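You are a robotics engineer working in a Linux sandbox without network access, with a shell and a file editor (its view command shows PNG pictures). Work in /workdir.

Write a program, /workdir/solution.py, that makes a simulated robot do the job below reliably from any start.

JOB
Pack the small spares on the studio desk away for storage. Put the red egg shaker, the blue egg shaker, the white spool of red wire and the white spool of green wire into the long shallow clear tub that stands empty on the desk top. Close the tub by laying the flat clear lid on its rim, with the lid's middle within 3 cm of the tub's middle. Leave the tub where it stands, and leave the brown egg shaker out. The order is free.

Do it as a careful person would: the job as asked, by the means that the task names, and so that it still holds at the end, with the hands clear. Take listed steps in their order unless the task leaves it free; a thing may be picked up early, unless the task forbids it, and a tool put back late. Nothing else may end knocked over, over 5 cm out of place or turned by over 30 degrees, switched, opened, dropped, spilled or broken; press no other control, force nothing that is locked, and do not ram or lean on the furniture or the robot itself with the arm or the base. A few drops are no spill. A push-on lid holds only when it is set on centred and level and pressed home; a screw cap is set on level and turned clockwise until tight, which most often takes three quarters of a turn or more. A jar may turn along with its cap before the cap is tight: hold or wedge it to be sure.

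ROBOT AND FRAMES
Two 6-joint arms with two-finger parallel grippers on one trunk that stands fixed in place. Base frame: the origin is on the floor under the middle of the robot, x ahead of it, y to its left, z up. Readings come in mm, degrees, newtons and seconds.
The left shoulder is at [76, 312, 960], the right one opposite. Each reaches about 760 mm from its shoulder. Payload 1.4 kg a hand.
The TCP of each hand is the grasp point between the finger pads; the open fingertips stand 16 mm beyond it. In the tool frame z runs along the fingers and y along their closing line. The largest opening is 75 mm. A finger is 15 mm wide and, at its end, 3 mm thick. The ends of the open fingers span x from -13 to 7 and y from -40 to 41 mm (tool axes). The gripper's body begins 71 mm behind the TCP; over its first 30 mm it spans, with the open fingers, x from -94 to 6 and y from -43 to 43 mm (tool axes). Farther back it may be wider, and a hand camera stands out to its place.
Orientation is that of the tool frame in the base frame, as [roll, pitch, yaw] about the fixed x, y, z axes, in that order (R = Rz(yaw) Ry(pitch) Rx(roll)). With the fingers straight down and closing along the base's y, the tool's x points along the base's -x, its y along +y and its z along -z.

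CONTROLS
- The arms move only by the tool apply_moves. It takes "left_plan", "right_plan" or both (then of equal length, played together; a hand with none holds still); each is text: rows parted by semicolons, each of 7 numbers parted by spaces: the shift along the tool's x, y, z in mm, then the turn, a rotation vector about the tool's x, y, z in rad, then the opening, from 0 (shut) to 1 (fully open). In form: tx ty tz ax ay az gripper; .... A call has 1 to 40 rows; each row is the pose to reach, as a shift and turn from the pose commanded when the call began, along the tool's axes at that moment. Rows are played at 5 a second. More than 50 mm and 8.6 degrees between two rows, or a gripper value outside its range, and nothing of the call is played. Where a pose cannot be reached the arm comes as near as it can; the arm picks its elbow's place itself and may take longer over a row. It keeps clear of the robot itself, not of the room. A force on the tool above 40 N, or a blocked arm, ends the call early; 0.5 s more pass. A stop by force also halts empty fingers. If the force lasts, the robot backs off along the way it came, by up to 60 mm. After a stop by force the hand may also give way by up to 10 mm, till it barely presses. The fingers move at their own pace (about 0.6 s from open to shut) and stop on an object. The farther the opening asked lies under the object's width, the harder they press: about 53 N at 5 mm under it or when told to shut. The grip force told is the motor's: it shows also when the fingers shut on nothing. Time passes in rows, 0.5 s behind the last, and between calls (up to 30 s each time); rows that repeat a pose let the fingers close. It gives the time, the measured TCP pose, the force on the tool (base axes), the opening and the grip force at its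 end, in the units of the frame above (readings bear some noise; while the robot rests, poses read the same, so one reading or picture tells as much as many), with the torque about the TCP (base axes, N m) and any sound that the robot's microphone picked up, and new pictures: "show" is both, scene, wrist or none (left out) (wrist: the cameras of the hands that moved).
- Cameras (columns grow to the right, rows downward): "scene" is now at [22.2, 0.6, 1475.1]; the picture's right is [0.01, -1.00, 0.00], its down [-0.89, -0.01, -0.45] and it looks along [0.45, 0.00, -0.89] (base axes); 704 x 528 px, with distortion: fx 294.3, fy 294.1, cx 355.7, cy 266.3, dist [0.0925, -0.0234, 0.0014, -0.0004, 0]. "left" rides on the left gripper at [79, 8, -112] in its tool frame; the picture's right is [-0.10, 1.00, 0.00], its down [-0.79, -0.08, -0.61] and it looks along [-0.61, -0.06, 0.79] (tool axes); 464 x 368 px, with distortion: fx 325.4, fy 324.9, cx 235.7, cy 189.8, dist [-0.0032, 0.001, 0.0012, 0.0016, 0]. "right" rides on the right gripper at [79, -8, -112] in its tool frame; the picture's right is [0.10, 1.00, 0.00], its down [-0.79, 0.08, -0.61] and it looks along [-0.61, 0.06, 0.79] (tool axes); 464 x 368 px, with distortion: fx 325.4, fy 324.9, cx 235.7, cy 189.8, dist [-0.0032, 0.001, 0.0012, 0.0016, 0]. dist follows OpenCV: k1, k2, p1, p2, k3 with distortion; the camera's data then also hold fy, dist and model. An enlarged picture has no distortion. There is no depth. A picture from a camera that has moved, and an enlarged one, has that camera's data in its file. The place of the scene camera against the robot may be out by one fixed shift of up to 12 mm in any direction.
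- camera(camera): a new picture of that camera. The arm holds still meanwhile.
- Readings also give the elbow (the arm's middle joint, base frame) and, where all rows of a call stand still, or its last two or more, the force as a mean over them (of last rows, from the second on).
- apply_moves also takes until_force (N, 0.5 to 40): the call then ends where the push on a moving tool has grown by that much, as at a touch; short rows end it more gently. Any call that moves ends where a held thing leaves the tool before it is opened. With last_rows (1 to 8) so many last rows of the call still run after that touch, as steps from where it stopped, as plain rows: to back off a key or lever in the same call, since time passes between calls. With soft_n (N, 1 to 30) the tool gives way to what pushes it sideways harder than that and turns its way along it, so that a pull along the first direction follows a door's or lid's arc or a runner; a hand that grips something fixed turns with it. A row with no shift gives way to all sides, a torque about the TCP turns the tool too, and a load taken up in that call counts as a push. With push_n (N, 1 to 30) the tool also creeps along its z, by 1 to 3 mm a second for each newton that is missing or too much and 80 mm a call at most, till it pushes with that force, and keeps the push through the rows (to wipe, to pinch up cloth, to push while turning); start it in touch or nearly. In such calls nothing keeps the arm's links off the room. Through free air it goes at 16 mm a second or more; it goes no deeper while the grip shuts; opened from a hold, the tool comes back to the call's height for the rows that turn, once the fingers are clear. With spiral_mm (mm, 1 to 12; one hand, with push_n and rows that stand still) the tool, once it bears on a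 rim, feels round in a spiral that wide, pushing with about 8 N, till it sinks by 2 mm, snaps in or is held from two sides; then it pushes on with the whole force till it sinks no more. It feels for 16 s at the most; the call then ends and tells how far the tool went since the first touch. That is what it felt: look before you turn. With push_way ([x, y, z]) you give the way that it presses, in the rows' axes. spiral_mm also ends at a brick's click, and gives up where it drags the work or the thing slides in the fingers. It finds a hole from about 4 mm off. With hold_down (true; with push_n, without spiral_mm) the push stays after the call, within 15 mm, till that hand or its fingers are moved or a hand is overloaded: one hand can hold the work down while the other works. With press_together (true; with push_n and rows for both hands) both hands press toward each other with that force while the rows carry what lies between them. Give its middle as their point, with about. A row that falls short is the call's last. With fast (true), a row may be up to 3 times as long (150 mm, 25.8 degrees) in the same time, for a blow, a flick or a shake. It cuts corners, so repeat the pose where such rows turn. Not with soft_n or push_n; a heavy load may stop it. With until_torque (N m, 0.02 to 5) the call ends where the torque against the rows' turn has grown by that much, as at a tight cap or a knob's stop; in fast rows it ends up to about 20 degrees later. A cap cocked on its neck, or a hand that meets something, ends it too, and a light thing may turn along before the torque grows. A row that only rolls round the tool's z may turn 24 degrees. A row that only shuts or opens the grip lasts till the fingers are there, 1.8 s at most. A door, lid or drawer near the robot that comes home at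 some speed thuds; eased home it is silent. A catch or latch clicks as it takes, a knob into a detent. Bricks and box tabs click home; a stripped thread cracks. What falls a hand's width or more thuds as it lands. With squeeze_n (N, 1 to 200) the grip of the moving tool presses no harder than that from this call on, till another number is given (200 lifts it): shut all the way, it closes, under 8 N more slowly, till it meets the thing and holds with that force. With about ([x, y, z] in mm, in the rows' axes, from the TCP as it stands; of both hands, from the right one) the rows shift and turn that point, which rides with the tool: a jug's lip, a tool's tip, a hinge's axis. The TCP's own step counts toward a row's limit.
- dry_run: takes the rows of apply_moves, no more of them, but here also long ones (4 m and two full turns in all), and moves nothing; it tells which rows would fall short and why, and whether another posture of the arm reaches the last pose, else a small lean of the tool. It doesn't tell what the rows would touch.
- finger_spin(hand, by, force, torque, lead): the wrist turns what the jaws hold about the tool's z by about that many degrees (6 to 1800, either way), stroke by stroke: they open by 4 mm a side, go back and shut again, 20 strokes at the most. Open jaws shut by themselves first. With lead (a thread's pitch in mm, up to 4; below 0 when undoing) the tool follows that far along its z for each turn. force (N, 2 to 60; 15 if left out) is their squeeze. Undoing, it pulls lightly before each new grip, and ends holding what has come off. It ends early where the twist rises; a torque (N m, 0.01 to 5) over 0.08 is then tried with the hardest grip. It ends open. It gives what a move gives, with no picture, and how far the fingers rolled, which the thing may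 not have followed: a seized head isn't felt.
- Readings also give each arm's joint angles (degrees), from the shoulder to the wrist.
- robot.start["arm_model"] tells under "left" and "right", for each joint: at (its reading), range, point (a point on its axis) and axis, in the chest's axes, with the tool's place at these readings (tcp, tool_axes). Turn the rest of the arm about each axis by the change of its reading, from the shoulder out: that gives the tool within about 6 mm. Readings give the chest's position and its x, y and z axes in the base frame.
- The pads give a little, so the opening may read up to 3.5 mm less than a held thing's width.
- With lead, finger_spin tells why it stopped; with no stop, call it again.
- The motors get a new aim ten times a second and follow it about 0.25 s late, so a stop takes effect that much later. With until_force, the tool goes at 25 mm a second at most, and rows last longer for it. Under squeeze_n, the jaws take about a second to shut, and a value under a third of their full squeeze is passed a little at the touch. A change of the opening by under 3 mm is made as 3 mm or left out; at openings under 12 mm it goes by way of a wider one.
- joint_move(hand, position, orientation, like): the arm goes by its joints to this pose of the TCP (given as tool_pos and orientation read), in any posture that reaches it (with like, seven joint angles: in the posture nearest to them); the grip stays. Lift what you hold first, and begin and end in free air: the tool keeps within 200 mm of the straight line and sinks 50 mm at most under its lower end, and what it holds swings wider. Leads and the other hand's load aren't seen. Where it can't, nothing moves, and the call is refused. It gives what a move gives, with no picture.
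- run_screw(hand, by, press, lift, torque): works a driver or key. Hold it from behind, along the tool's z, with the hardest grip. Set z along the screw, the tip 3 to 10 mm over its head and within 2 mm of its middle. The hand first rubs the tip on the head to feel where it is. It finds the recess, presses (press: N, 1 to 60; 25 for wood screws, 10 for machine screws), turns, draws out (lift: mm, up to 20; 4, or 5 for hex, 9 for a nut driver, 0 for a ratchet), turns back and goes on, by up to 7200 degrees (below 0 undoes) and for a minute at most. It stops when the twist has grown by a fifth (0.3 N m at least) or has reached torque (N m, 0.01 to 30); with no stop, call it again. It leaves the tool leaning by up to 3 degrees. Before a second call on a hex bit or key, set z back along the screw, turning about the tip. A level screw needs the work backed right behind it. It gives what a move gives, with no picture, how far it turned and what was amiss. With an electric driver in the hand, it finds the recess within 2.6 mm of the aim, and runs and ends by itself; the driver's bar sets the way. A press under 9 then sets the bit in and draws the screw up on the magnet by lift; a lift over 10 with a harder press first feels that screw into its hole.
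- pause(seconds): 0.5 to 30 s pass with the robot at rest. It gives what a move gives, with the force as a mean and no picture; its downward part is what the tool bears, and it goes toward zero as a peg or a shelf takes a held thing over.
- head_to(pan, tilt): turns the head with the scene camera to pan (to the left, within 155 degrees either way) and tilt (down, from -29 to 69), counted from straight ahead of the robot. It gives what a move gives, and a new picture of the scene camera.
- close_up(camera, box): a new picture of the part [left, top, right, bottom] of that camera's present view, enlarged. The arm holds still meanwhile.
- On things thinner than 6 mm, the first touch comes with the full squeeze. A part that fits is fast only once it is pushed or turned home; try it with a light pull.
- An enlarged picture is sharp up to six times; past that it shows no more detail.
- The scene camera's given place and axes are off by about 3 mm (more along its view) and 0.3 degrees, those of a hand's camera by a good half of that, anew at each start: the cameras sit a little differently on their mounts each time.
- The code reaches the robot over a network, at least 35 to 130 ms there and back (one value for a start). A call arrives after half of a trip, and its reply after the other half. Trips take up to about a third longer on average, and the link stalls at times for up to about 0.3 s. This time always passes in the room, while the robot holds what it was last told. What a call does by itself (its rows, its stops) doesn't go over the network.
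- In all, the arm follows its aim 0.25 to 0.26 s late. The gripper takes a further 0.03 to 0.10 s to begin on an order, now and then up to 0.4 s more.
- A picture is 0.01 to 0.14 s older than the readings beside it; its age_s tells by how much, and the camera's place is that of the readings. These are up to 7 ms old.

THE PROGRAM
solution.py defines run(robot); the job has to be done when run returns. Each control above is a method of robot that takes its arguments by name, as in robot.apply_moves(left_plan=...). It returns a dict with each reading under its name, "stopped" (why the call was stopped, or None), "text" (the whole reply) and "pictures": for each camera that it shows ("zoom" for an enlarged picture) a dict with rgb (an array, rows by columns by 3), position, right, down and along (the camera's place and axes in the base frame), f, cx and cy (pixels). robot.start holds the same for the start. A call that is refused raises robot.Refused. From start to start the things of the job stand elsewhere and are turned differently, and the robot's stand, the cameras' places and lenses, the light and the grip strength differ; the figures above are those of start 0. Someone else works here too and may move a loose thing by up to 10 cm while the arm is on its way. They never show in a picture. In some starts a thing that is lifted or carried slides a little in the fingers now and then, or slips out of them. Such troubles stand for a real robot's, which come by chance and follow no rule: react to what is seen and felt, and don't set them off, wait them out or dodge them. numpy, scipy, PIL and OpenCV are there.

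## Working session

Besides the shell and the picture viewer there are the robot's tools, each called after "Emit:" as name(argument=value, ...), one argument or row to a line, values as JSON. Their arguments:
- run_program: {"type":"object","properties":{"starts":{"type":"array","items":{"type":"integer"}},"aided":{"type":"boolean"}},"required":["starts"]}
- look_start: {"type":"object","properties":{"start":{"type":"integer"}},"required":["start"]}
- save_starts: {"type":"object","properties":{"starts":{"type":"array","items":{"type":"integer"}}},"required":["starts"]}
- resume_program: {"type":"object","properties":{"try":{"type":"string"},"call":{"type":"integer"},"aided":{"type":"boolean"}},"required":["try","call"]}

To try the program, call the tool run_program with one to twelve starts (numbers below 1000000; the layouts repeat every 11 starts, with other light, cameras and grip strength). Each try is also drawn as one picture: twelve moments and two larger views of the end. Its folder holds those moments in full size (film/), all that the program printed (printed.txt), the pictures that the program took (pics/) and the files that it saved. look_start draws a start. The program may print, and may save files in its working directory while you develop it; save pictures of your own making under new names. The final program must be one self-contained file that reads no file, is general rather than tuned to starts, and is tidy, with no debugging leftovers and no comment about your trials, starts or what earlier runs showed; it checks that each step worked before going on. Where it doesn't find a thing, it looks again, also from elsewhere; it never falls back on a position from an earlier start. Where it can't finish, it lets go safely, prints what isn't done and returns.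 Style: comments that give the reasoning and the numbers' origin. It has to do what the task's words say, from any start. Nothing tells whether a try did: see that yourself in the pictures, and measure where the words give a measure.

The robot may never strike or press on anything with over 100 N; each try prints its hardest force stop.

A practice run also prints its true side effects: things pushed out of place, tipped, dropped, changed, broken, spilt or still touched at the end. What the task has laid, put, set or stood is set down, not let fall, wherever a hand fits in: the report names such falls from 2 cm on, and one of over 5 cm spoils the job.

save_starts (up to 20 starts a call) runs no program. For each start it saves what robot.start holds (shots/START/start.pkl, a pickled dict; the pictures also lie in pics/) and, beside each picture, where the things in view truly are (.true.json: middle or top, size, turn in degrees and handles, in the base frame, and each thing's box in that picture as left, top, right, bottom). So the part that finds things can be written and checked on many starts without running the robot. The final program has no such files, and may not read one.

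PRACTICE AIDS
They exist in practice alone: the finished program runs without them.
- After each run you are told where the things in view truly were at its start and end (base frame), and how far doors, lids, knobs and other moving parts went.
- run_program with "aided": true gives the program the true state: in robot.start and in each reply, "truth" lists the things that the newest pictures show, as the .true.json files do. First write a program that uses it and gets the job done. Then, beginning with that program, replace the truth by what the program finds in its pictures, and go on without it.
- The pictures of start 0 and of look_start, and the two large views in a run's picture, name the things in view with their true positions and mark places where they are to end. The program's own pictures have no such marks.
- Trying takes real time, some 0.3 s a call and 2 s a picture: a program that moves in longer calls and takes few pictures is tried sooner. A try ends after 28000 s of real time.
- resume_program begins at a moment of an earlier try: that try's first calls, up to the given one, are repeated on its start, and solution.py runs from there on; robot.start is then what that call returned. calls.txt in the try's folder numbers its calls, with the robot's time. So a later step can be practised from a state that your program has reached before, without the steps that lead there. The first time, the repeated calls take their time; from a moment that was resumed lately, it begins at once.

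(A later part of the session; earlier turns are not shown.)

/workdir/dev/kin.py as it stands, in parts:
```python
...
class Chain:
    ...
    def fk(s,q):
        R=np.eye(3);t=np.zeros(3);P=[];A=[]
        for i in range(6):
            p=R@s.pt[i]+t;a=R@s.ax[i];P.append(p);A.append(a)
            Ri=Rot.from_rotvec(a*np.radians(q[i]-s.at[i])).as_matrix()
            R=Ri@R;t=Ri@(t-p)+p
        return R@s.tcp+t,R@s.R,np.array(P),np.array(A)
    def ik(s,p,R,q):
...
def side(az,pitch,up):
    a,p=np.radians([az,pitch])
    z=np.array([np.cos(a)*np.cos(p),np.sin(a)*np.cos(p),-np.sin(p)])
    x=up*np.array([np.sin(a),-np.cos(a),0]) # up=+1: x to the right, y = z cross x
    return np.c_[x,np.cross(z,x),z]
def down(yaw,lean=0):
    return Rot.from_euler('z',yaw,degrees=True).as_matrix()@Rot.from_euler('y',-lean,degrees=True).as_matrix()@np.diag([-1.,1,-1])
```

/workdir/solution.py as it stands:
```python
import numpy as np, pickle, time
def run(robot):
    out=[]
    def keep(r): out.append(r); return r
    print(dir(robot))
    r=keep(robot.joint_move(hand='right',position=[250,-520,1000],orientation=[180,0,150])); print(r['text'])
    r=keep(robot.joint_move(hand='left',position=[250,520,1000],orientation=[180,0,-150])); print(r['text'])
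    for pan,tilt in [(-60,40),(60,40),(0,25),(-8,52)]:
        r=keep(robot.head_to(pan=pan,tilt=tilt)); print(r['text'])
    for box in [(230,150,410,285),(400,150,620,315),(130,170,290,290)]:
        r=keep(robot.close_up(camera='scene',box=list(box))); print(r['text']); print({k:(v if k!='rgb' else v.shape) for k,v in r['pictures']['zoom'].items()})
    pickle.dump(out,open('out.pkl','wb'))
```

View /workdir/pics/a.png

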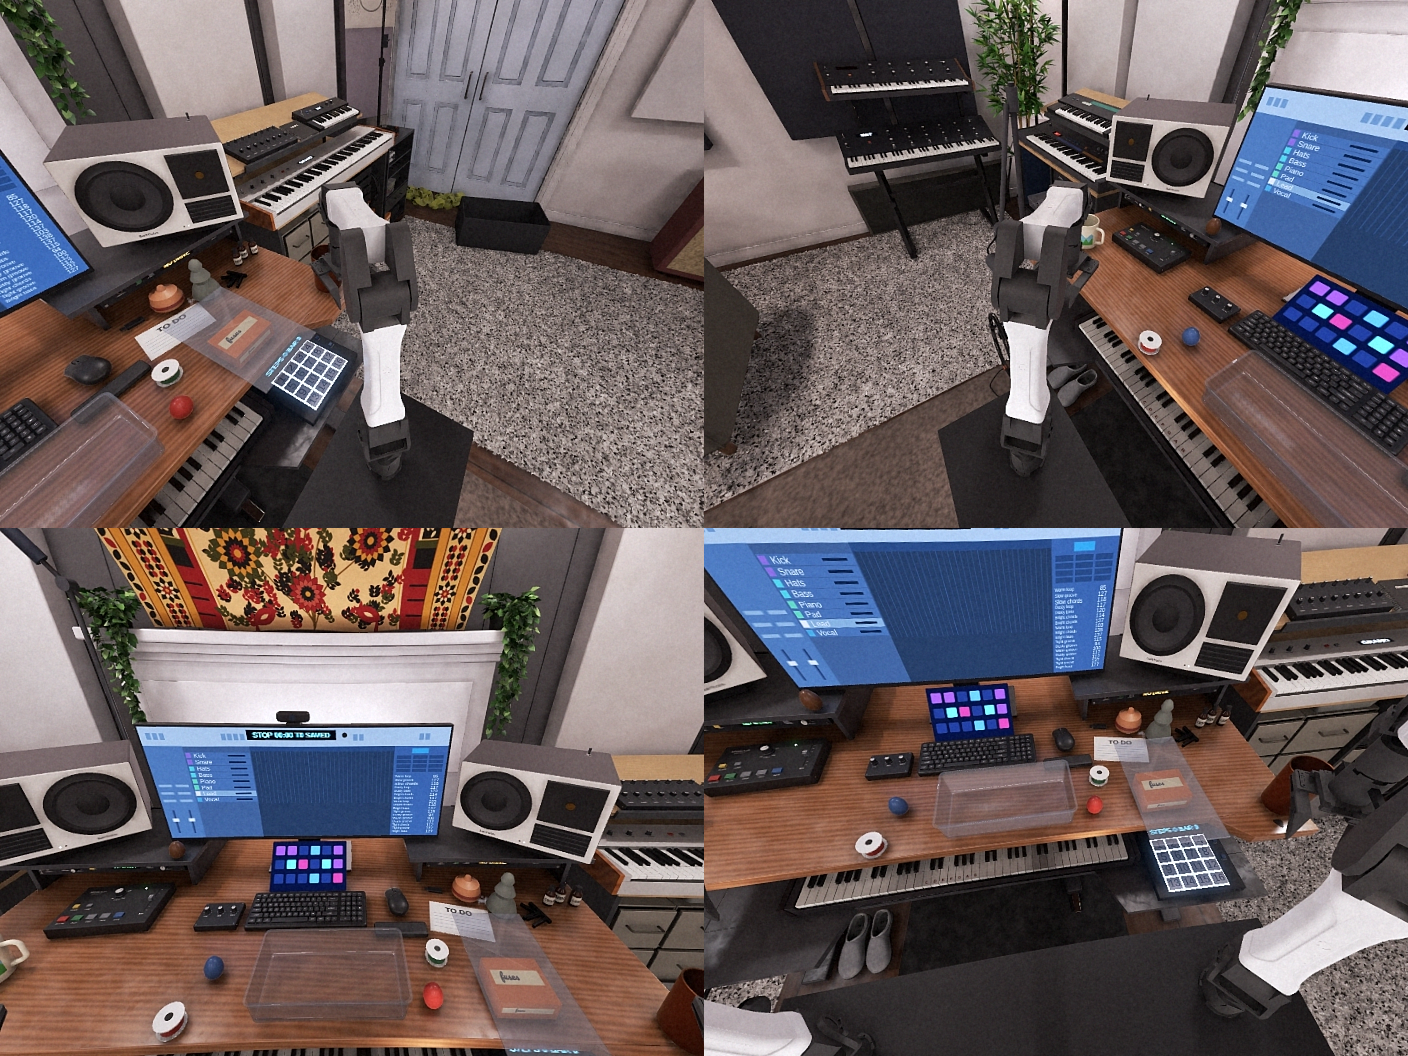

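View /workdir/pics/b.png

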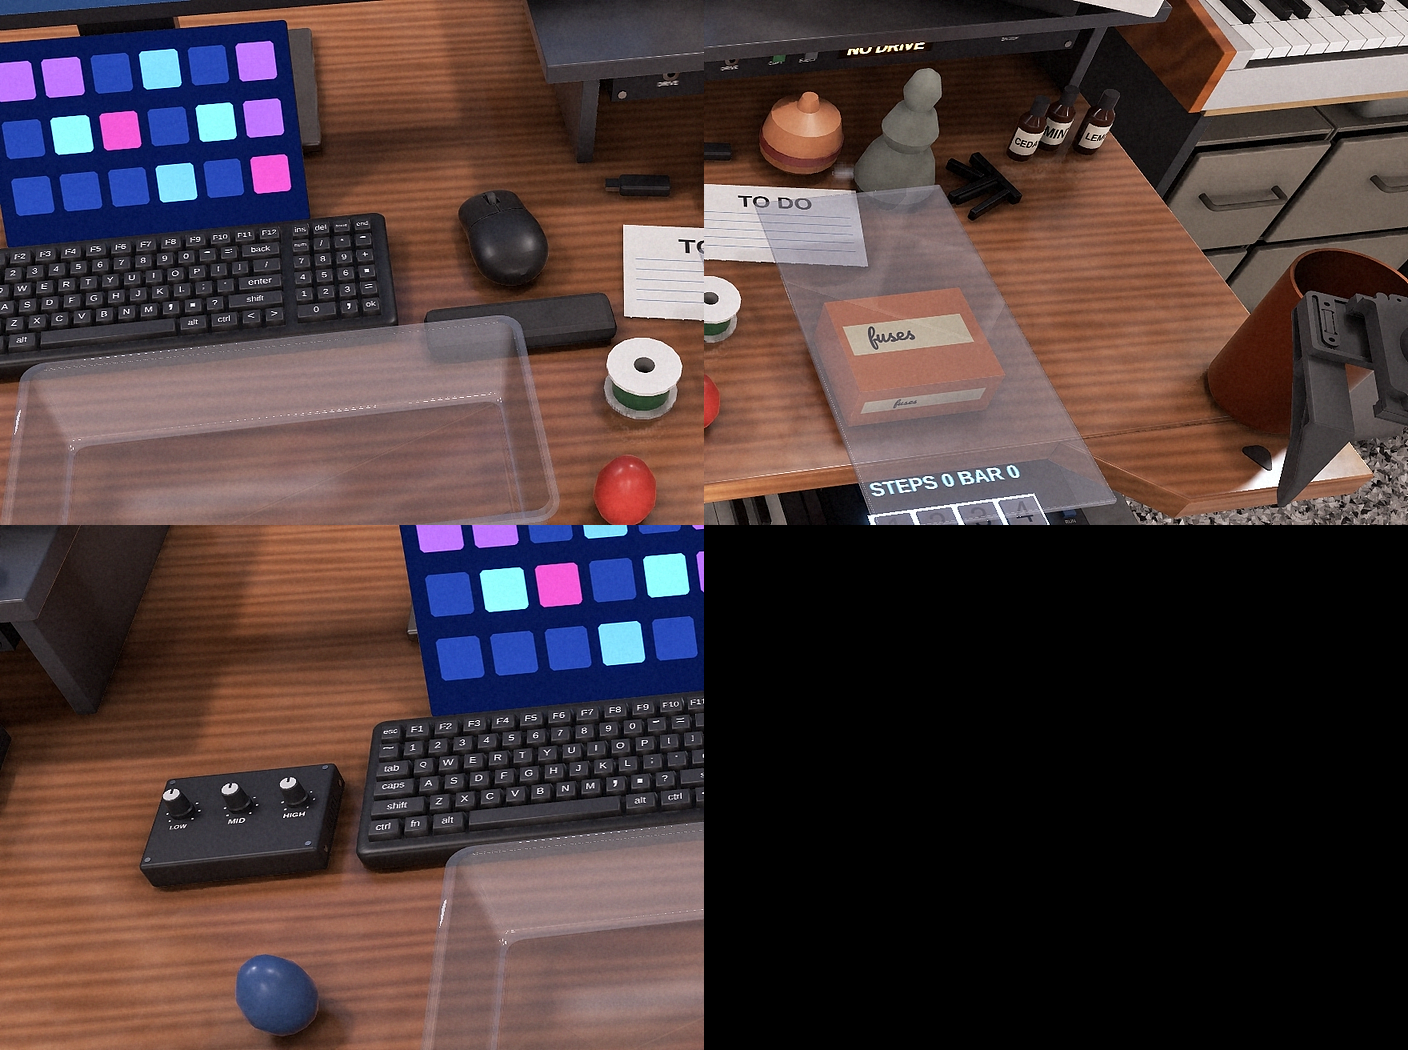

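```bash
cd /workdir/dev; cat > camfit.py <<'E'
import numpy as np, cv2, pickle, json
from scipy.spatial.transform import Rotation as Rot
from scipy.optimize import least_squares
def proj(p,P,d=np.zeros(6)):
    R=np.array([p['right'],p['down'],p['along']]).T
    R=Rot.from_rotvec(np.radians(d[3:])).as_matrix()@R
    c=(P-np.array(p['position'])-d[:3])@R
    K=np.array([[p['f'],0,p['cx']],[0,p.get('fy',p['f']),p['cy']],[0,0,1]])
    return cv2.projectPoints(c.reshape(-1,1,3),np.zeros(3),np.zeros(3),K,np.array(p.get('dist',np.zeros(5)),float))[0].reshape(-1,2)
def corners(t):
    s=np.array(t['size'])/2
    c=np.array([[a,b,d] for a in(-1,1) for b in (-1,1) for d in (-1,1)])*s
    return c@Rot.from_euler('z',t['yaw'],degrees=True).as_matrix().T+t['centre']
if __name__=='__main__':
  np.set_printoptions(precision=1,suppress=True,linewidth=200)
  for i in range(20):
    p=pickle.load(open(f'../shots/{i}/start.pkl','rb'))['pictures']['scene']
    T=[t for t in json.load(open(f'../shots/{i}/pics/000_scene.true.json'))['things'] if 'box' in t and 'size' in t and t['name'] in('tub lid','clear tub','fuse box')]
    def res(d):
        r=[]
        for t in T:
            u=proj(p,corners(t),np.r_[d,0,0,0]);r+=list(np.r_[u.min(0),u.max(0)]-t['box'])
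        return np.array(r)
    o=least_squares(res,np.zeros(3),loss='soft_l1');print(i,o.x,res(o.x))
E
python3 camfit.py
```

```text
0 [  0.8 -11.5  -6.5] [ 1.1  0.1 -1.3 -0.3  0.6 -1.3 -2.8  1.9 -0.4 -1.7 22.5 11.2]
1 [-0.1  2.8  4.7] [-1.2 -0.1  0.3 -0.5  0.9  1.5 -1.7  3.4 -0.7 -1.9 20.2 -0.3]
2 [ 2.4  5.2 -5.3] [-0.4 -0.1 -0.5 -0.4  1.  -0.4 -1.5  1.5 -0.2 -4.9 27.3  7.5]
3 [-4.   1.8  2.6] [-0.7 -0.4 -0.4  6.5  2.9 -0.2 -0.7  2.7 -1.1 -7.9 33.1 -0.9]
4 [-2.9 -1.7 -6. ] [-0.6  0.  -0.4  0.1  0.7 -0.3 -0.3  2.9 -0.7 -2.9 15.6 -0.1]
5 [-3.7 -3.  12. ] [-1.3 -1.3 -0.3  1.2  5.4  0.2 -0.7  3.3 -0.9 -3.1 34.4 -0.7]
6 [ 1.7 -0.7  5.2] [ 0.2 -0.3 -0.3 -1.5  0.6  0.3 -2.   2.3 -0.6 -2.6 20.2  9.9]
7 [ 4.  -7.4 -4.6] [-0.1  0.2  0.1 -1.4  0.6 -0.3 -1.6  2.5  0.1 -7.8  0.1  4.5]
8 [ 7.5 -3.2  3.7] [-0.9 -0.7 -0.3 -1.2  0.7  0.3 -0.5  4.  -0.3 -6.4  2.1  5. ]
9 [-3.   0.5  1.6] [-2.2 -1.  -0.3  4.4  2.2  0.2 -0.7  4.2 -0.5 -7.  32.5 -2. ]
10 [-13.3  -2.    9.4] [-0.9 -0.6 -0.5 -0.4  1.5 -0.2 -1.4  2.2 -0.1 -5.3 23.7  8.1]
11 [-3.7 -2.2  6.6] [-2.  -0.9 -0.  -1.   1.6  0.5 -1.7  3.  -0.3 -4.  24.9  7.9]
12 [ 2.3 -2.9  0. ] [-0.3 -0.4 -0.  -0.2  0.9  0.9 -1.9  1.9 -0.8 -1.5 13.4 -0.2]
13 [7.2 4.1 0.9] [-0.7 -0.5 -0.1 -1.1  1.1  0.2 -1.9  3.6 -0.5 -2.4 31.6  9.4]
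14 [-12.3  -2.6   6.3] [-0.9 -0.2 -0.3  1.7  2.2 -0.1 -1.6  1.6 -0.3 -5.1 34.6 -1.2]
15 [-4.2 -6.7  4.6] [-0.6 -0.5 -0.4  0.   1.1  0.3 -1.2  2.9 -0.3 -4.3 16.  -0. ]
16 [-2.9  0.3  2.8] [-0.1 -0.7 -1.2  1.2  1.   0.3 -2.1  1.5  0.1 -4.  31.1 -0.6]
17 [-3.8  0.8  6.4] [ 0.1 -0.8 -1.1 -0.2  0.8 -0.1 -1.7  2.5 -0.1 -3.4 22.  10.5]
18 [-3.3 -2.2 -3.4] [-0.6  0.3  0.  -1.4  0.8 -0.4 -1.7  3.4  0.1 -7.8  0.7  4.7]
19 [-3.5  1.7  4.3] [-0.3 -0.1  0.2 -1.7  1.2  0.1 -1.4  2.3 -0.3 -6.5  0.3  5. ]
```

```bash
cd /workdir; cat dev/kin.py > solution.py; cat >> solution.py <<'E'
import pickle, cv2
def proj(p,P):
    R=np.array([p['right'],p['down'],p['along']]).T
    c=(np.atleast_2d(P)-np.array(p['position']))@R
    K=np.array([[p['f'],0,p['cx']],[0,p.get('fy',p['f']),p['cy']],[0,0,1]])
    return cv2.projectPoints(c.reshape(-1,1,3),np.zeros(3),np.zeros(3),K,np.array(p.get('dist',np.zeros(5)),float))[0].reshape(-1,2)
def run(robot):
    out=[]
    c=Chain(robot.start['arm_model']['right'],np.array([0,0,960.]))
    robot.joint_move(hand='left',position=[250,520,1000],orientation=[180,0,-150])
    robot.joint_move(hand='right',position=[300,-300,1050],orientation=[180,0,180])
    sc=robot.head_to(pan=-5,tilt=50)['pictures']['scene']
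    def go(p,R,q0):
        q,e=c.ik(np.array(p,float),R,q0); print(q.round(),e)
        try:
            r=robot.joint_move(hand='right',position=list(map(float,p)),orientation=Rot.from_matrix(R).as_euler('xyz',degrees=True).tolist(),like=np.insert(q,2,0).tolist())
        except robot.Refused as ex:
            print(ex); return
        r=robot.pause(seconds=0.5)
        u=proj(sc,np.array(p)-90*R[:,2]-10*R[:,0])[0]
        b=[int(u[0]-88),int(u[1]-66),int(u[0]+88),int(u[1]+66)]
        z=robot.close_up(camera='scene',box=b)['pictures']['zoom']
        w=robot.camera(camera='right')['pictures']['right']
        out.append((r,z,w))
    def look(p,zdir):
        v=np.array(p)-sc['position']; v/=np.linalg.norm(v)
        z=np.array(zdir,float); z-=v*(v@z); z/=np.linalg.norm(z)
        return v,z
    p=[480,60,1080]
    v,z=look(p,[0,1,0])
    for y in (v,-v):
        go(p,np.c_[np.cross(y,z),y,z],[30,20,100,-30,40,0])
    for x in (v,):
        go(p,np.c_[x,np.cross(z,x),z],[30,20,100,-30,40,0])
    go(p,side(60,0,1),[30,20,100,-30,60,-90])
    go(p,side(60,0,-1),[30,20,100,-30,60,90])
    go([480,-50,1000],down(60,30),c.at)
    pickle.dump(out,open('out.pkl','wb'))
E
```

```text
(no output)
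```

Emit:
run_program(
  starts=[0],
)

```text
start 0: the program crashed; ended at 1 s after 2 calls; force stops 0; side effects: none; picture: runs/003_start0/film.png
truly, at the start (base frame, mm): wire spool middle [456.0, 379.0, 835.0], turned 134.0 degrees; clear tub top [530.0, 50.0, 823.0], turned 0.0 degrees; egg shaker middle [559.0, 335.0, 848.0], turned 56.0 degrees; egg shaker middle [488.0, -178.0, 848.0], turned -135.0 degrees; wire spool middle [596.0, -216.0, 835.0], turned 10.0 degrees; tub lid middle [510.0, -370.0, 873.0], turned -90.0 degrees; clear tub middle [530.0, 50.0, 857.0], turned 0.0 degrees; fuse box middle [510.0, -370.0, 845.0], turned -90.0 degrees; white note key middle [479.0, 537.0, 610.0], slid to -0.0 (shut 0.0, open 9.0); white note key middle [479.0, 561.0, 610.0], slid to -0.0 (shut 0.0, open 9.0); white note key middle [487.0, 512.0, 610.0], slid to -0.0 (shut 0.0, open 9.0); white note key middle [487.0, 492.0, 610.0], slid to -0.0 (shut 0.0, open 9.0); white note key middle [479.0, 467.0, 610.0], slid to -0.0 (shut 0.0, open 9.0); step thirteen pad button middle [338.0, -420.0, 587.0], slid to -0.0 (shut 0.0, open 3.0); white note key middle [487.0, 586.0, 610.0], slid to -0.0 (shut 0.0, open 9.0); white note key middle [479.0, -262.0, 610.0], slid to -0.0 (shut 0.0, open 9.0)
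truly, at the end (base frame, mm): wire spool middle [456.0, 379.0, 835.0], turned 134.0 degrees; clear tub top [530.0, 50.0, 823.0], turned 0.0 degrees; egg shaker middle [559.0, 335.0, 848.0], turned 56.0 degrees; egg shaker middle [488.0, -178.0, 848.0], turned -135.0 degrees; wire spool middle [596.0, -216.0, 835.0], turned 10.0 degrees; tub lid middle [510.0, -370.0, 873.0], turned -90.0 degrees; clear tub middle [530.0, 50.0, 857.0], turned 0.0 degrees; fuse box middle [510.0, -370.0, 845.0], turned -90.0 degrees; step thirteen pad button middle [338.0, -420.0, 587.0], slid to -0.0 (shut 0.0, open 3.0); white note key middle [479.0, -262.0, 610.0], slid to -0.0 (shut 0.0, open 9.0); white note key middle [487.0, -287.0, 610.0], slid to -0.0 (shut 0.0, open 9.0); step nine pad button middle [382.0, -420.0, 587.0], slid to -0.0 (shut 0.0, open 3.0); white note key middle [487.0, -236.0, 610.0], slid to -0.0 (shut 0.0, open 9.0); white note key middle [487.0, -216.0, 610.0], slid to -0.0 (shut 0.0, open 9.0); step five pad button middle [426.0, -420.0, 587.0], slid to -0.0 (shut 0.0, open 3.0); step fourteen pad button middle [338.0, -467.0, 587.0], slid to -0.0 (shut 0.0, open 3.0)
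truly, parts that move: white note key slides from 0 (shut) to 9 (open) mm: -0 at the start, -0 to -0 on the way, -0 at the end; step thirteen pad button slides from 0 (shut) to 3 (open) mm: -0 at the start, -0 to -0 on the way, -0 at the end; step nine pad button slides from 0 (shut) to 3 (open) mm: -0 at the start, -0 to -0 on the way, -0 at the end; step five pad button slides from 0 (shut) to 3 (open) mm: -0 at the start, -0 to -0 on the way, -0 at the end; step fourteen pad button slides from 0 (shut) to 3 (open) mm: -0 at the start, -0 to -0 on the way, -0 at the end
Traceback (most recent call last):
  File "solution.py", line 45, in run
    robot.joint_move(hand='right',position=[300,-300,1050],orientation=[180,0,180])
    ~~~~~~~~~~~~~~~~^^^^^^^^^^^^^^^^^^^^^^^^^^^^^^^^^^^^^^^^^^^^^^^^^^^^^^^^^^^^^^^
Refused: it found no way there; nothing moved
```

```bash
cd /workdir; sed -i "s/position=\[300,-300,1050\],orientation=\[180,0,180\]/position=[320,-300,1000],orientation=[180,0,180]/" solution.py
```

```text
(no output)
```

Emit:
run_program(
  starts=[0],
  aided=true,
)

```text
start 0: the program ran to its end; ended at 17 s after 24 calls; force stops 0; side effects: none; picture: runs/004_start0/film.png
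truly, at the start (base frame, mm): wire spool middle [456.0, 379.0, 835.0], turned 134.0 degrees; clear tub top [530.0, 50.0, 823.0], turned 0.0 degrees; egg shaker middle [559.0, 335.0, 848.0], turned 56.0 degrees; egg shaker middle [488.0, -178.0, 848.0], turned -135.0 degrees; wire spool middle [596.0, -216.0, 835.0], turned 10.0 degrees; tub lid middle [510.0, -370.0, 873.0], turned -90.0 degrees; clear tub middle [530.0, 50.0, 857.0], turned 0.0 degrees; fuse box middle [510.0, -370.0, 845.0], turned -90.0 degrees; white note key middle [479.0, 537.0, 610.0], slid to -0.0 (shut 0.0, open 9.0); white note key middle [479.0, 561.0, 610.0], slid to -0.0 (shut 0.0, open 9.0); white note key middle [487.0, 512.0, 610.0], slid to -0.0 (shut 0.0, open 9.0); white note key middle [487.0, 492.0, 610.0], slid to -0.0 (shut 0.0, open 9.0); white note key middle [479.0, 467.0, 610.0], slid to -0.0 (shut 0.0, open 9.0); step thirteen pad button middle [338.0, -420.0, 587.0], slid to -0.0 (shut 0.0, open 3.0); white note key middle [487.0, 586.0, 610.0], slid to -0.0 (shut 0.0, open 9.0); white note key middle [479.0, -262.0, 610.0], slid to -0.0 (shut 0.0, open 9.0)
truly, at the end (base frame, mm): wire spool middle [456.0, 379.0, 835.0], turned 134.0 degrees; clear tub top [530.0, 50.0, 823.0], turned 0.0 degrees; egg shaker middle [559.0, 335.0, 848.0], turned 56.0 degrees; egg shaker middle [488.0, -178.0, 848.0], turned -135.0 degrees; wire spool middle [596.0, -216.0, 835.0], turned 10.0 degrees; tub lid middle [510.0, -370.0, 873.0], turned -90.0 degrees; clear tub middle [530.0, 50.0, 857.0], turned 0.0 degrees; wrist rest middle [670.0, -135.0, 829.0]; computer mouse middle [770.0, -135.0, 839.0], turned -80.0 degrees; fuse box middle [510.0, -370.0, 845.0], turned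 -90.0 degrees; keyboard middle [740.0, 135.0, 836.0], turned -90.0 degrees; black note key middle [521.0, -38.0, 617.0], slid to -0.0 (shut 0.0, open 9.0); black note key middle [521.0, -85.0, 617.0], slid to -0.0 (shut 0.0, open 9.0); black note key middle [521.0, -15.0, 617.0], slid to -0.0 (shut 0.0, open 9.0); black note key middle [521.0, -109.0, 617.0], slid to -0.0 (shut 0.0, open 9.0); white note key middle [487.0, -52.0, 610.0], slid to -0.0 (shut 0.0, open 9.0)
truly, parts that move: white note key slides from 0 (shut) to 9 (open) mm: -0 at the start, -0 to -0 on the way, -0 at the end; step thirteen pad button slides from 0 (shut) to 3 (open) mm: -0 at the start, -0 to -0 on the way, -0 at the end; step nine pad button slides from 0 (shut) to 3 (open) mm: -0 at the start, -0 to -0 on the way, -0 at the end; step five pad button slides from 0 (shut) to 3 (open) mm: -0 at the start, -0 to -0 on the way, -0 at the end; step fourteen pad button slides from 0 (shut) to 3 (open) mm: -0 at the start, -0 to -0 on the way, -0 at the end; filter box high knob turns from 0 (shut) to 270 (open) degrees: 135 at the start, 135 to 135 on the way, 135 at the end; black note key slides from 0 (shut) to 9 (open) mm: -0 at the start, -0 to -0 on the way, -0 at the end
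[  26.   36.  105.  -63.   22. -118.] 28.60917909692672
it found no way there; nothing moved
[ 23.  40.  82. -46.  19.  56.] 0.008362160826842963
[ 25.  28. 102. -52.  21. -36.] 0.007032812682690856
[ 39.  16. 119. -46.  69. -90.] 0.006250147024440476
[ 27.  24. 109. -43.  57.  90.] 0.0001377111560156993
[ 28.  35.  56.  63.  75. -28.] 0.011226204794268498
```

```bash
cd /workdir/dev; cat > handview.py <<'E'
from camfit import *
import sys
o=pickle.load(open('../runs/004_start0/out.pkl','rb'))
ims=[]
for k,(r,z,w) in enumerate(o):
    p=np.array(r['right_tool_pos']);R=Rot.from_euler('xyz',r['right_orientation'],degrees=True).as_matrix()
    im=np.clip((z['rgb']/255.)**0.6*255,0,255).astype(np.uint8).copy()
    def L(a,b,c):
        u=proj(z,np.array([a,b])@R.T+p).astype(int); cv2.line(im,tuple(u[0].tolist()),tuple(u[1].tolist()),c,1)
    L([0,0,0],[50,0,0],(255,0,0));L([0,0,0],[0,50,0],(0,255,0));L([0,0,16],[0,0,-250],(0,0,255))
    for zz in range(-250,1,50):
        if k==0: L([-100,0,zz],[100,0,zz],(255,255,0))
        if k==1: L([0,-50,zz],[0,50,zz],(255,255,0))
    if k==0:
        for xx in (-100,-50,50,100): L([xx,0,0],[xx,0,-250],(255,255,0))
    if k==1:
        for xx in (-50,50): L([0,xx,0],[0,xx,-250],(255,255,0))
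    u=proj(z,np.array([[79,-8,-112.]])@R.T+p)[0].astype(int);cv2.circle(im,tuple(u.tolist()),4,(255,0,255),-1)
    ims.append(cv2.resize(im,(704,528)))
ims.append(cv2.resize(o[2][2]['rgb'],(704,528)))
cv2.imwrite('../pics/a.png',np.vstack([np.hstack(ims[:2]),np.hstack(ims[2:4]),np.hstack(ims[4:6])])[:,:,::-1])
E
python3 handview.py
```

```text
(no output)
```

View /workdir/pics/a.png

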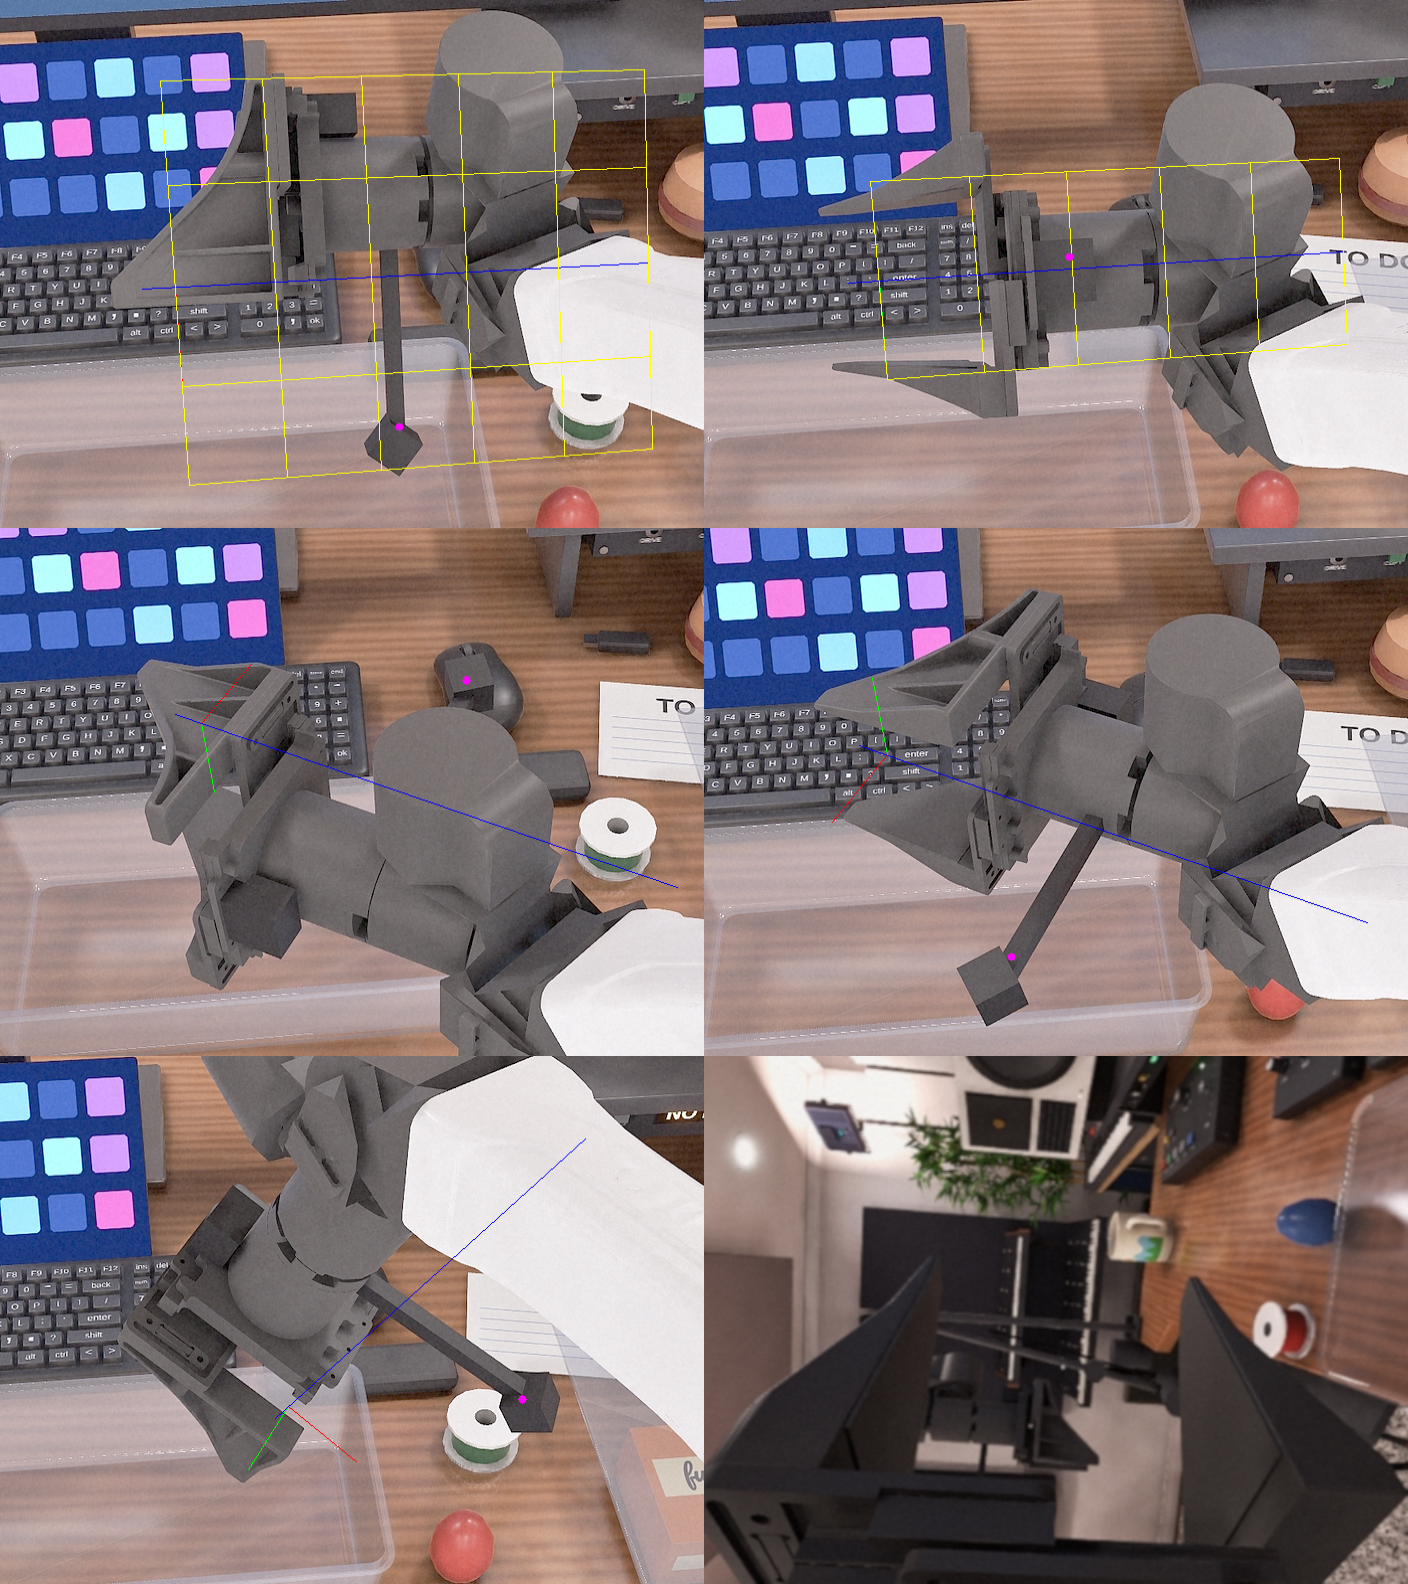

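```bash
cd /workdir/dev; cat > srch2.py <<'E'
from kin import *
import pickle,json
np.set_printoptions(precision=0,suppress=True,linewidth=220)
s=pickle.load(open('../shots/0/start.pkl','rb'))
c=Chain(s['arm_model']['right'],np.array([0,0,960.]))
def rz(a): return Rot.from_euler('z',a,degrees=True).as_matrix()
def rx(a): return Rot.from_euler('x',a,degrees=True).as_matrix()
def hand(w):
    P=[]
    for z in np.linspace(16,-62,7):
        t=3+(16-z)*25/78
        for x in np.linspace(-13-(16-z)*81/78,7,4):
            for sg in (1,-1): P+= [[x,sg*w/2,z,0],[x,sg*(w/2+t),z,0]]
    for x in np.linspace(-94,6,6):
        for sg in (1,-1): P+=[[x,sg*(w/2+28),-71,0]]
        for y in (-43,-20,0,20,43): P+=[[x,y,-71,0],[x,y,-90,0]]
    P+=[[-85,0,-100,16]]
    for z in np.arange(-100,-215,-15): P.append([-43,0,z,30])
    P.append([86,-8,-120,17])
    for x in np.arange(-10,80,12): P.append([x,-6,-118,6])
    return np.array(P)
def pts(q,w):
    p,R,P,A=c.fk(q);H=hand(w)
    X=np.c_[H[:,:3]@R.T+p,H[:,3]]
    w5=p+R@[-43,0,-167]
    return np.vstack([X,np.r_[w5,38],np.r_[w5-50*A[4],38],np.r_[P[3],45],np.r_[(P[3]+P[2])/2,40]])
def box(X,c0,yaw,h):
    L=np.abs((X[:,:3]-c0)@rz(yaw))-h
    return (np.linalg.norm(np.maximum(L,0),axis=1)+np.minimum(L.max(1),0)-X[:,3]).min()
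def best(p,R,up):
    return min((c.ik(p,R,q) for q in ([20,40,120,-60,130,-90*up],[20,40,120,-60,50,-90*up])),key=lambda a:a[1])
def marg(q,e): return -e if e>1 else np.minimum(q-c.rng[:,0],c.rng[:,1]-q).min()
L=[]
for i in range(11):
    T={t['name']:t for t in json.load(open(f'../shots/{i}/pics/000_scene.true.json'))['things'] if 'centre' in t}
    L.append((np.array(T['tub lid']['centre']),np.array(T['clear tub']['centre']),(T['clear tub']['yaw']+90)%180-90))
if __name__=='__main__':
 for up in (1,):
  for tilt in (8,14):
   for u in (-90,-60,-30,0):
    for az in (-60,-50,-40,-30):
        G=side(az,0,up);g=np.array([u,90.,0]);m=[];cl=[];n=[];dk=[]
        for lid,tub,ty in L:
            R=rx(tilt)@G;p=lid+g+[0,0,20]
            a=[];b=[]
            for back in (0,35):
                q,e=best(p+[-back*0.3,back,0],R,up);a.append(marg(q,e));X=pts(q,65)
                b.append(box(X,tub,ty,np.array([85,170,38])))
            m.append(min(a));cl.append(min(b));dk.append((X[:,2]-X[:,3]).min()-820)
            Rl=rz(90+ty)@rx(5)
            a=[]
            for back in (0,30):
                q,e=best(np.r_[tub[:2],906]+Rl@(g+[0,14+back,0]),Rl@G,up);a.append(marg(q,e))
            n.append(min(a))
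        print(up,tilt,u,az,'pick',round(min(m)),'clear',np.array(cl),'desk',round(min(dk)),'place',np.array(n))
E
time python3 srch2.py
```

```text
1 8 -90 -60 pick 5 clear [ -3.  -8.  -3.   3.  -1.   9.  -3.  -1.  19.  53. -20.] desk 20 place [ -4.   1.  -4.   0.   5. -19.  -4. -45. -20.   7. -30.]
1 8 -90 -50 pick 5 clear [ 10.   6.  10.  12.  10.   9.  10.  10.  38.  76. -12.] desk 19 place [-27.  -6. -27. -10.   2. -37. -27. -68. -40.   5. -59.]
1 8 -90 -40 pick 4 clear [23. 22. 23. 31. 23. 19. 23. 23. 48. 90. -2.] desk 18 place [-42. -10. -42. -14.   0. -45. -42. -78. -49.   5. -81.]
1 8 -90 -30 pick -41 clear [ 43.  38.  43.  49.  43.  31.  43.  49.  72. 103.  15.] desk 8 place [-47.  -5. -47. -10.   0. -40. -47. -71. -45.   6. -86.]
1 8 -60 -60 pick 5 clear [-25. -27. -25. -11. -12.  -9. -25.  -5.  11.  37. -37.] desk 20 place [  3.   4.   3.   4.   8.   0.   3. -20.   0.  10.  -5.]
1 8 -60 -50 pick 7 clear [ -9. -19.  -9.  -3.  -9.   7.  -9.  -9.  17.  57. -24.] desk 19 place [ -4.   2.  -4.   1.   5. -17.  -4. -43. -18.   8. -31.]
1 8 -60 -40 pick 8 clear [  0.  -5.   0.   1.   0.  11.   0.   0.  30.  72. -15.] desk 18 place [-20.   1. -20.  -1.   3. -28. -20. -57. -30.   7. -53.]
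1 8 -60 -30 pick -16 clear [ 13.  11.  13.  20.  13.  19.  13.  15.  43.  84. -10.] desk 14 place [-28.   1. -28.   0.   3. -28. -28. -58. -32.   8. -63.]
1 8 -30 -60 pick 5 clear [-23. -27. -23. -15. -14. -17. -23. -14.   0.  25. -23.] desk 20 place [ 8.  8.  8.  7. 12.  4.  8.  1.  4. 13.  4.]
1 8 -30 -50 pick 8 clear [ -9. -27.  -9. -16.  -9. -12.  -9.  -9.  13.  48. -24.] desk 19 place [  3.   5.   3.   4.   8.   1.   3. -19.   0.  10.  -6.]
1 8 -30 -40 pick 12 clear [-10. -24. -10.  -7. -10.   9. -10. -10.  15.  56. -25.] desk 18 place [  0.   3.   0.   3.   6.  -9.   0. -35. -11.   9. -27.]
1 8 -30 -30 pick 2 clear [  1. -15.   1.  -2.   1.  15.   1.   1.  29.  71. -19.] desk 17 place [ -8.   3.  -8.   2.   5. -13.  -8. -41. -16.   9. -39.]
1 8 0 -60 pick 5 clear [-17. -26. -17. -17. -17. -17. -17. -17. -17.   4. -20.] desk 20 place [12. 12. 12. 11. 16.  8. 12.  5.  8. 16.  8.]
1 8 0 -50 pick 10 clear [-15. -27. -15. -17. -15. -18. -15. -15.  -1.  29. -24.] desk 19 place [ 7.  8.  7.  8. 12.  4.  7.  1.  4. 13.  3.]
1 8 0 -40 pick 17 clear [-10. -27. -10. -17. -10. -13. -10. -10.  14.  50. -25.] desk 18 place [  4.   6.   4.   6.  10.   2.   4. -13.   2.  12.  -3.]
1 8 0 -30 pick 7 clear [ -6. -23.  -6. -13.  -6.  11.  -6.  -6.  18.  58. -21.] desk 17 place [  2.   5.   2.   5.   8.   1.   2. -21.   0.  11. -16.]
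1 14 -90 -60 pick 10 clear [ -1. -12.  -1.  -1.  -1.  18.  -1.  -1.  24.  56. -13.] desk 26 place [ -4.   1.  -4.   0.   5. -19.  -4. -45. -20.   7. -30.]
1 14 -90 -50 pick 9 clear [  7.   6.   7.  11.   7.  14.   7.   7.  34.  77. -16.] desk 25 place [-27.  -6. -27. -10.   2. -37. -27. -68. -40.   5. -59.]
1 14 -90 -40 pick 14 clear [23. 19. 23. 31. 23. 18. 23. 23. 46. 87. -2.] desk 23 place [-42. -10. -42. -14.   0. -45. -42. -78. -49.   5. -81.]
1 14 -90 -30 pick 1 clear [ 42.  37.  42.  48.  42.  27.  42.  42.  62. 100.  14.] desk 20 place [-47.  -5. -47. -10.   0. -40. -47. -71. -45.   6. -86.]
1 14 -60 -60 pick 10 clear [ -7. -18.  -7. -13.  -7.   5.  -7.  -7.  21.  41. -13.] desk 26 place [  3.   4.   3.   4.   8.   0.   3. -20.   0.  10.  -5.]
1 14 -60 -50 pick 11 clear [ -9. -19.  -9.  -7.  -9.  15.  -9.  -9.  18.  60. -16.] desk 25 place [ -4.   2.  -4.   1.   5. -17.  -4. -43. -18.   8. -31.]
1 14 -60 -40 pick 17 clear [ -1.  -5.  -1.   1.  -1.  13.  -1.  -1.  27.  70. -19.] desk 23 place [-20.   1. -20.  -1.   3. -28. -20. -57. -30.   7. -53.]
1 14 -60 -30 pick 5 clear [ 12.  11.  12.  20.  12.  17.  12.  12.  38.  81. -13.] desk 20 place [-28.   1. -28.   0.   3. -28. -28. -58. -32.   8. -63.]
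1 14 -30 -60 pick 10 clear [ -7. -17.  -7. -13.  -7.   0.  -7.  -7.  11.  33. -13.] desk 26 place [ 8.  8.  8.  7. 12.  4.  8.  1.  4. 13.  4.]
1 14 -30 -50 pick 12 clear [-11. -24. -11. -12. -11.   2. -11. -11.  18.  55. -16.] desk 25 place [  3.   5.   3.   4.   8.   1.   3. -19.   0.  10.  -6.]
1 14 -30 -40 pick 19 clear [-11. -28. -11. -10. -11.  14. -11. -11.  17.  58. -19.] desk 23 place [  0.   3.   0.   3.   6.  -9.   0. -35. -11.   9. -27.]
1 14 -30 -30 pick 10 clear [ -3. -16.  -3.  -5.  -3.  17.  -3.  -3.  25.  67. -18.] desk 20 place [ -8.   3.  -8.   2.   5. -13.  -8. -41. -16.   9. -39.]
1 14 0 -60 pick 10 clear [ -7. -16.  -7. -14.  -7.   0.  -7.  -7.   0.  16. -13.] desk 26 place [12. 12. 12. 11. 16.  8. 12.  5.  8. 16.  8.]
1 14 0 -50 pick 14 clear [-11. -23. -11. -12. -11.  -2. -11. -11.  10.  37. -16.] desk 25 place [ 7.  8.  7.  8. 12.  4.  7.  1.  4. 13.  3.]
1 14 0 -40 pick 21 clear [-11. -27. -11. -12. -11.  -1. -11. -11.  18.  57. -19.] desk 23 place [  4.   6.   4.   6.  10.   2.   4. -13.   2.  12.  -3.]
1 14 0 -30 pick 14 clear [ -8. -27.  -8. -13.  -8.  18.  -8.  -8.  20.  59. -18.] desk 20 place [  2.   5.   2.   5.   8.   1.   2. -21.   0.  11. -16.]
real	0m10.662s
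user	0m10.739s
sys	0m0.052s
```

```bash
cd /workdir/dev; cat > srch3.py <<'E'
import srch2, sys
from srch2 import *
hand_=sys.argv[1]
c=srch2.c=Chain(s['arm_model'][hand_],np.array([0,0,960.]))
def best(p,R,up):
    a0=-60 if hand_=='left' else 20
    return min((c.ik(p,R,q) for q in ([a0*(1 if hand_=='right' else -1),50,90,-40,130,-90*up],[a0*(1 if hand_=='right' else -1),50,90,-40,50,-90*up])),key=lambda a:a[1])
for up in (1,-1):
  for tilt in (10,):
   for u in ((-130,-100,-70) if hand_=='left' else (-120,-90)):
    for az in ((-100,-90,-80,-70) if hand_=='left' else (-60,-50,-40)):
        G=side(az,0,up);g=np.array([u,90.,0]);m=[];cl=[];n=[];dk=[]
        for lid,tub,ty in L:
            R=rx(tilt)@G;p=lid+g+[0,0,20]
            a=[];b=[]
            for back in (0,30):
                q,e=best(p+[-back*0.3,back,0],R,up);a.append(marg(q,e));X=pts(q,65)
                b.append(box(X,tub,ty,np.array([85,170,38])))
            m.append(min(a));cl.append(min(b));dk.append((X[:,2]-X[:,3]).min()-820)
            Rl=rz(90+ty)@rx(9)
            a=[]
            for back in (0,30):
                q,e=best(np.r_[tub[:2],913]+Rl@(g+[0,14+back,0]),Rl@G,up);a.append(marg(q,e))
            n.append(min(a))
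        print(up,tilt,u,az,'pick',np.array(m)[[0,1,3,7]],'clear',np.array(cl)[[0,1,3,4,5,7,10]],'desk',round(min(dk)),'place',np.array(n)[[0,3,5,7,9,10]])
E
python3 srch3.py left; python3 srch3.py right
```

```text
1 10 -130 -100 pick [ 35.  -7. -39.  -9.] clear [-35. -25.  -4. -26. -47. -27. -58.] desk 14 place [-502. -505. -497. -496. -501. -496.]
1 10 -130 -90 pick [ 37.  38. -15.  36.] clear [ -8.  -6.  11.  -7. -32.  -9. -33.] desk 15 place [-484. -493. -479. -477. -486. -474.]
1 10 -130 -80 pick [35. 36. 32. 34.] clear [ 11.  -0.  11.  11. -11.  11.  -5.] desk 16 place [-451. -474. -254. -254. -259. -427.]
1 10 -130 -70 pick [34. 35. 34. 34.] clear [18. 11. 24. 18. 18. 18. -7.] desk 16 place [-349. -387. -256. -258. -312. -277.]
1 10 -100 -100 pick [ 31. -27. -55. -27.] clear [-55. -48. -16. -49. -60. -55. -60.] desk 14 place [-504. -509. -501. -500. -505. -499.]
1 10 -100 -90 pick [ 37.  12. -33.  -3.] clear [-38. -35. -12. -36. -55. -37. -60.] desk 15 place [-490. -497. -483. -481. -490. -480.]
1 10 -100 -80 pick [ 36.  37. -11.  35.] clear [-10.  -7.   5.  -9. -33. -10. -35.] desk 16 place [-459. -267. -449. -445. -464. -438.]
1 10 -100 -70 pick [35. 35. 32. 34.] clear [  5. -11.   1.   5. -11.   5.  -7.] desk 16 place [-376. -433. -344. -259. -257. -309.]
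1 10 -70 -100 pick [-14. -44. -76. -45.] clear [-60. -60. -28. -60. -60. -60. -60.] desk 15 place [-506. -512. -504. -503. -508. -500.]
1 10 -70 -90 pick [ 38. -22. -53. -21.] clear [-58. -56. -23. -57. -59. -59. -59.] desk 15 place [-494. -501. -489. -486. -495. -485.]
1 10 -70 -80 pick [ 36.  24. -31.  21.] clear [-39. -37. -17. -39. -59. -40. -59.] desk 16 place [-468. -476. -458. -454. -471. -449.]
1 10 -70 -70 pick [ 35.  36. -13.  34.] clear [-10. -16.  -1. -10. -34. -11. -35.] desk 16 place [-401. -447. -371. -260. -410. -342.]
-1 10 -130 -100 pick [-504. -301. -509. -508.] clear [18. 33. 40. 34. -2. 30.  9.] desk -201 place [32. 38. 31. 30. 34. 29.]
-1 10 -130 -90 pick [-514. -509. -513. -516.] clear [47. 37. 52. 48. 27. 46. 22.] desk -106 place [22. 27. 21. 20. 23. 19.]
-1 10 -130 -80 pick [-520. -516. -519. -522.] clear [53. 45. 56. 54. 49. 53. 26.] desk -107 place [13. 18. 12. 11. 14. 10.]
-1 10 -130 -70 pick [-525. -521. -523. -526.] clear [61. 55. 66. 62. 55. 61. 32.] desk -109 place [  7.  -7.  -8. -12.   2.   2.]
-1 10 -100 -100 pick [-503. -495. -504. -511.] clear [  3.  15.  13.  14. -29.   0. -22.] desk -201 place [34. 39. 32. 31. 35. 30.]
-1 10 -100 -90 pick [-511. -505. -515. -513.] clear [29. 20. 29. 30. -4. 22.  4.] desk -105 place [23. 29. 22. 21. 25. 20.]
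-1 10 -100 -80 pick [-518. -514. -517. -520.] clear [33. 19. 36. 34. 25. 32. 16.] desk -107 place [14. 19. 13. 12. 15. 11.]
-1 10 -100 -70 pick [-522. -519. -521. -524.] clear [39. 28. 40. 40. 42. 39. 17.] desk -109 place [   7. -368.    7. -284.    8.    6.]
-1 10 -70 -100 pick [-496. -496. -499. -508.] clear [-17. -24. -11. -25. -57. -28. -36.] desk -201 place [33. 38. 34. 33. 37. 31.]
-1 10 -70 -90 pick [-508. -505. -510. -513.] clear [  0.   3.  12.   2. -28.   0. -24.] desk -201 place [25. 31. 23. 22. 26. 21.]
-1 10 -70 -80 pick [-515. -512. -518. -518.] clear [23. 14. 20. 24. -5. 23.  2.] desk -107 place [15. 20. 14. 13. 16. 12.]
-1 10 -70 -70 pick [-520. -517. -520. -523.] clear [23.  8. 25. 24. 24. 22.  9.] desk -108 place [ 8. 11.  7.  7.  9.  7.]
1 10 -120 -60 pick [7. 7. 7. 7.] clear [22. 16. 26. 22. 19. 22. -2.] desk 22 place [10. 12.  9.  6. 17.  7.]
1 10 -120 -50 pick [ 6.  8. 13. 10.] clear [34. 32. 41. 34. 26. 34.  7.] desk 21 place [ 6.  9.  6.  3. 15.  2.]
1 10 -120 -40 pick [10. 15. 11.  5.] clear [52. 47. 59. 52. 38. 52. 26.] desk 19 place [ 3.  9.  4.  1. 15. -4.]
1 10 -90 -60 pick [7. 7. 8. 7.] clear [ -1.  -9.   6.  -1.  13.  -1. -19.] desk 22 place [13. 14. 11.  8. 19. 10.]
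1 10 -90 -50 pick [ 7. 10. 15. 12.] clear [10.  4. 12. 10. 16. 10. -9.] desk 21 place [ 9. 11.  8.  5. 17.  5.]
1 10 -90 -40 pick [13. 18. 15.  9.] clear [23. 21. 29. 23. 22. 23. -4.] desk 19 place [ 6. 10.  6.  2. 16.  2.]
-1 10 -120 -60 pick [-395. -301. -129. -228.] clear [126.  84.  38.  86.  22.  44. 100.] desk -28 place [ 6. 11.  7.  4. 18.  1.]
-1 10 -120 -50 pick [-190.  -78.   -5.  -37.] clear [60. 53. 59. 52. 29. 52. 34.] desk -24 place [ 6. 12.  8.  5. 19.  1.]
-1 10 -120 -40 pick [ -50.  -14.  -63. -138.] clear [ 84.  79.  95.  78.  59. 111.  59.] desk -30 place [ 7. 15. 10.  7. 22.  3.]
-1 10 -90 -60 pick [-341. -241.  -93. -162.] clear [84. 31.  6. 33. -6.  7. 55.] desk -29 place [ 8. 12.  8.  5. 18.  4.]
-1 10 -90 -50 pick [-111.  -46.    1.  -14.] clear [24. 24. 31. 23.  5. 25. -3.] desk 2 place [ 7. 13.  8.  5. 19.  3.]
-1 10 -90 -40 pick [-29.   2. -25. -94.] clear [51. 49. 56. 49. 25. 67. 23.] desk -16 place [ 7. 14. 10.  6. 22.  3.]
```

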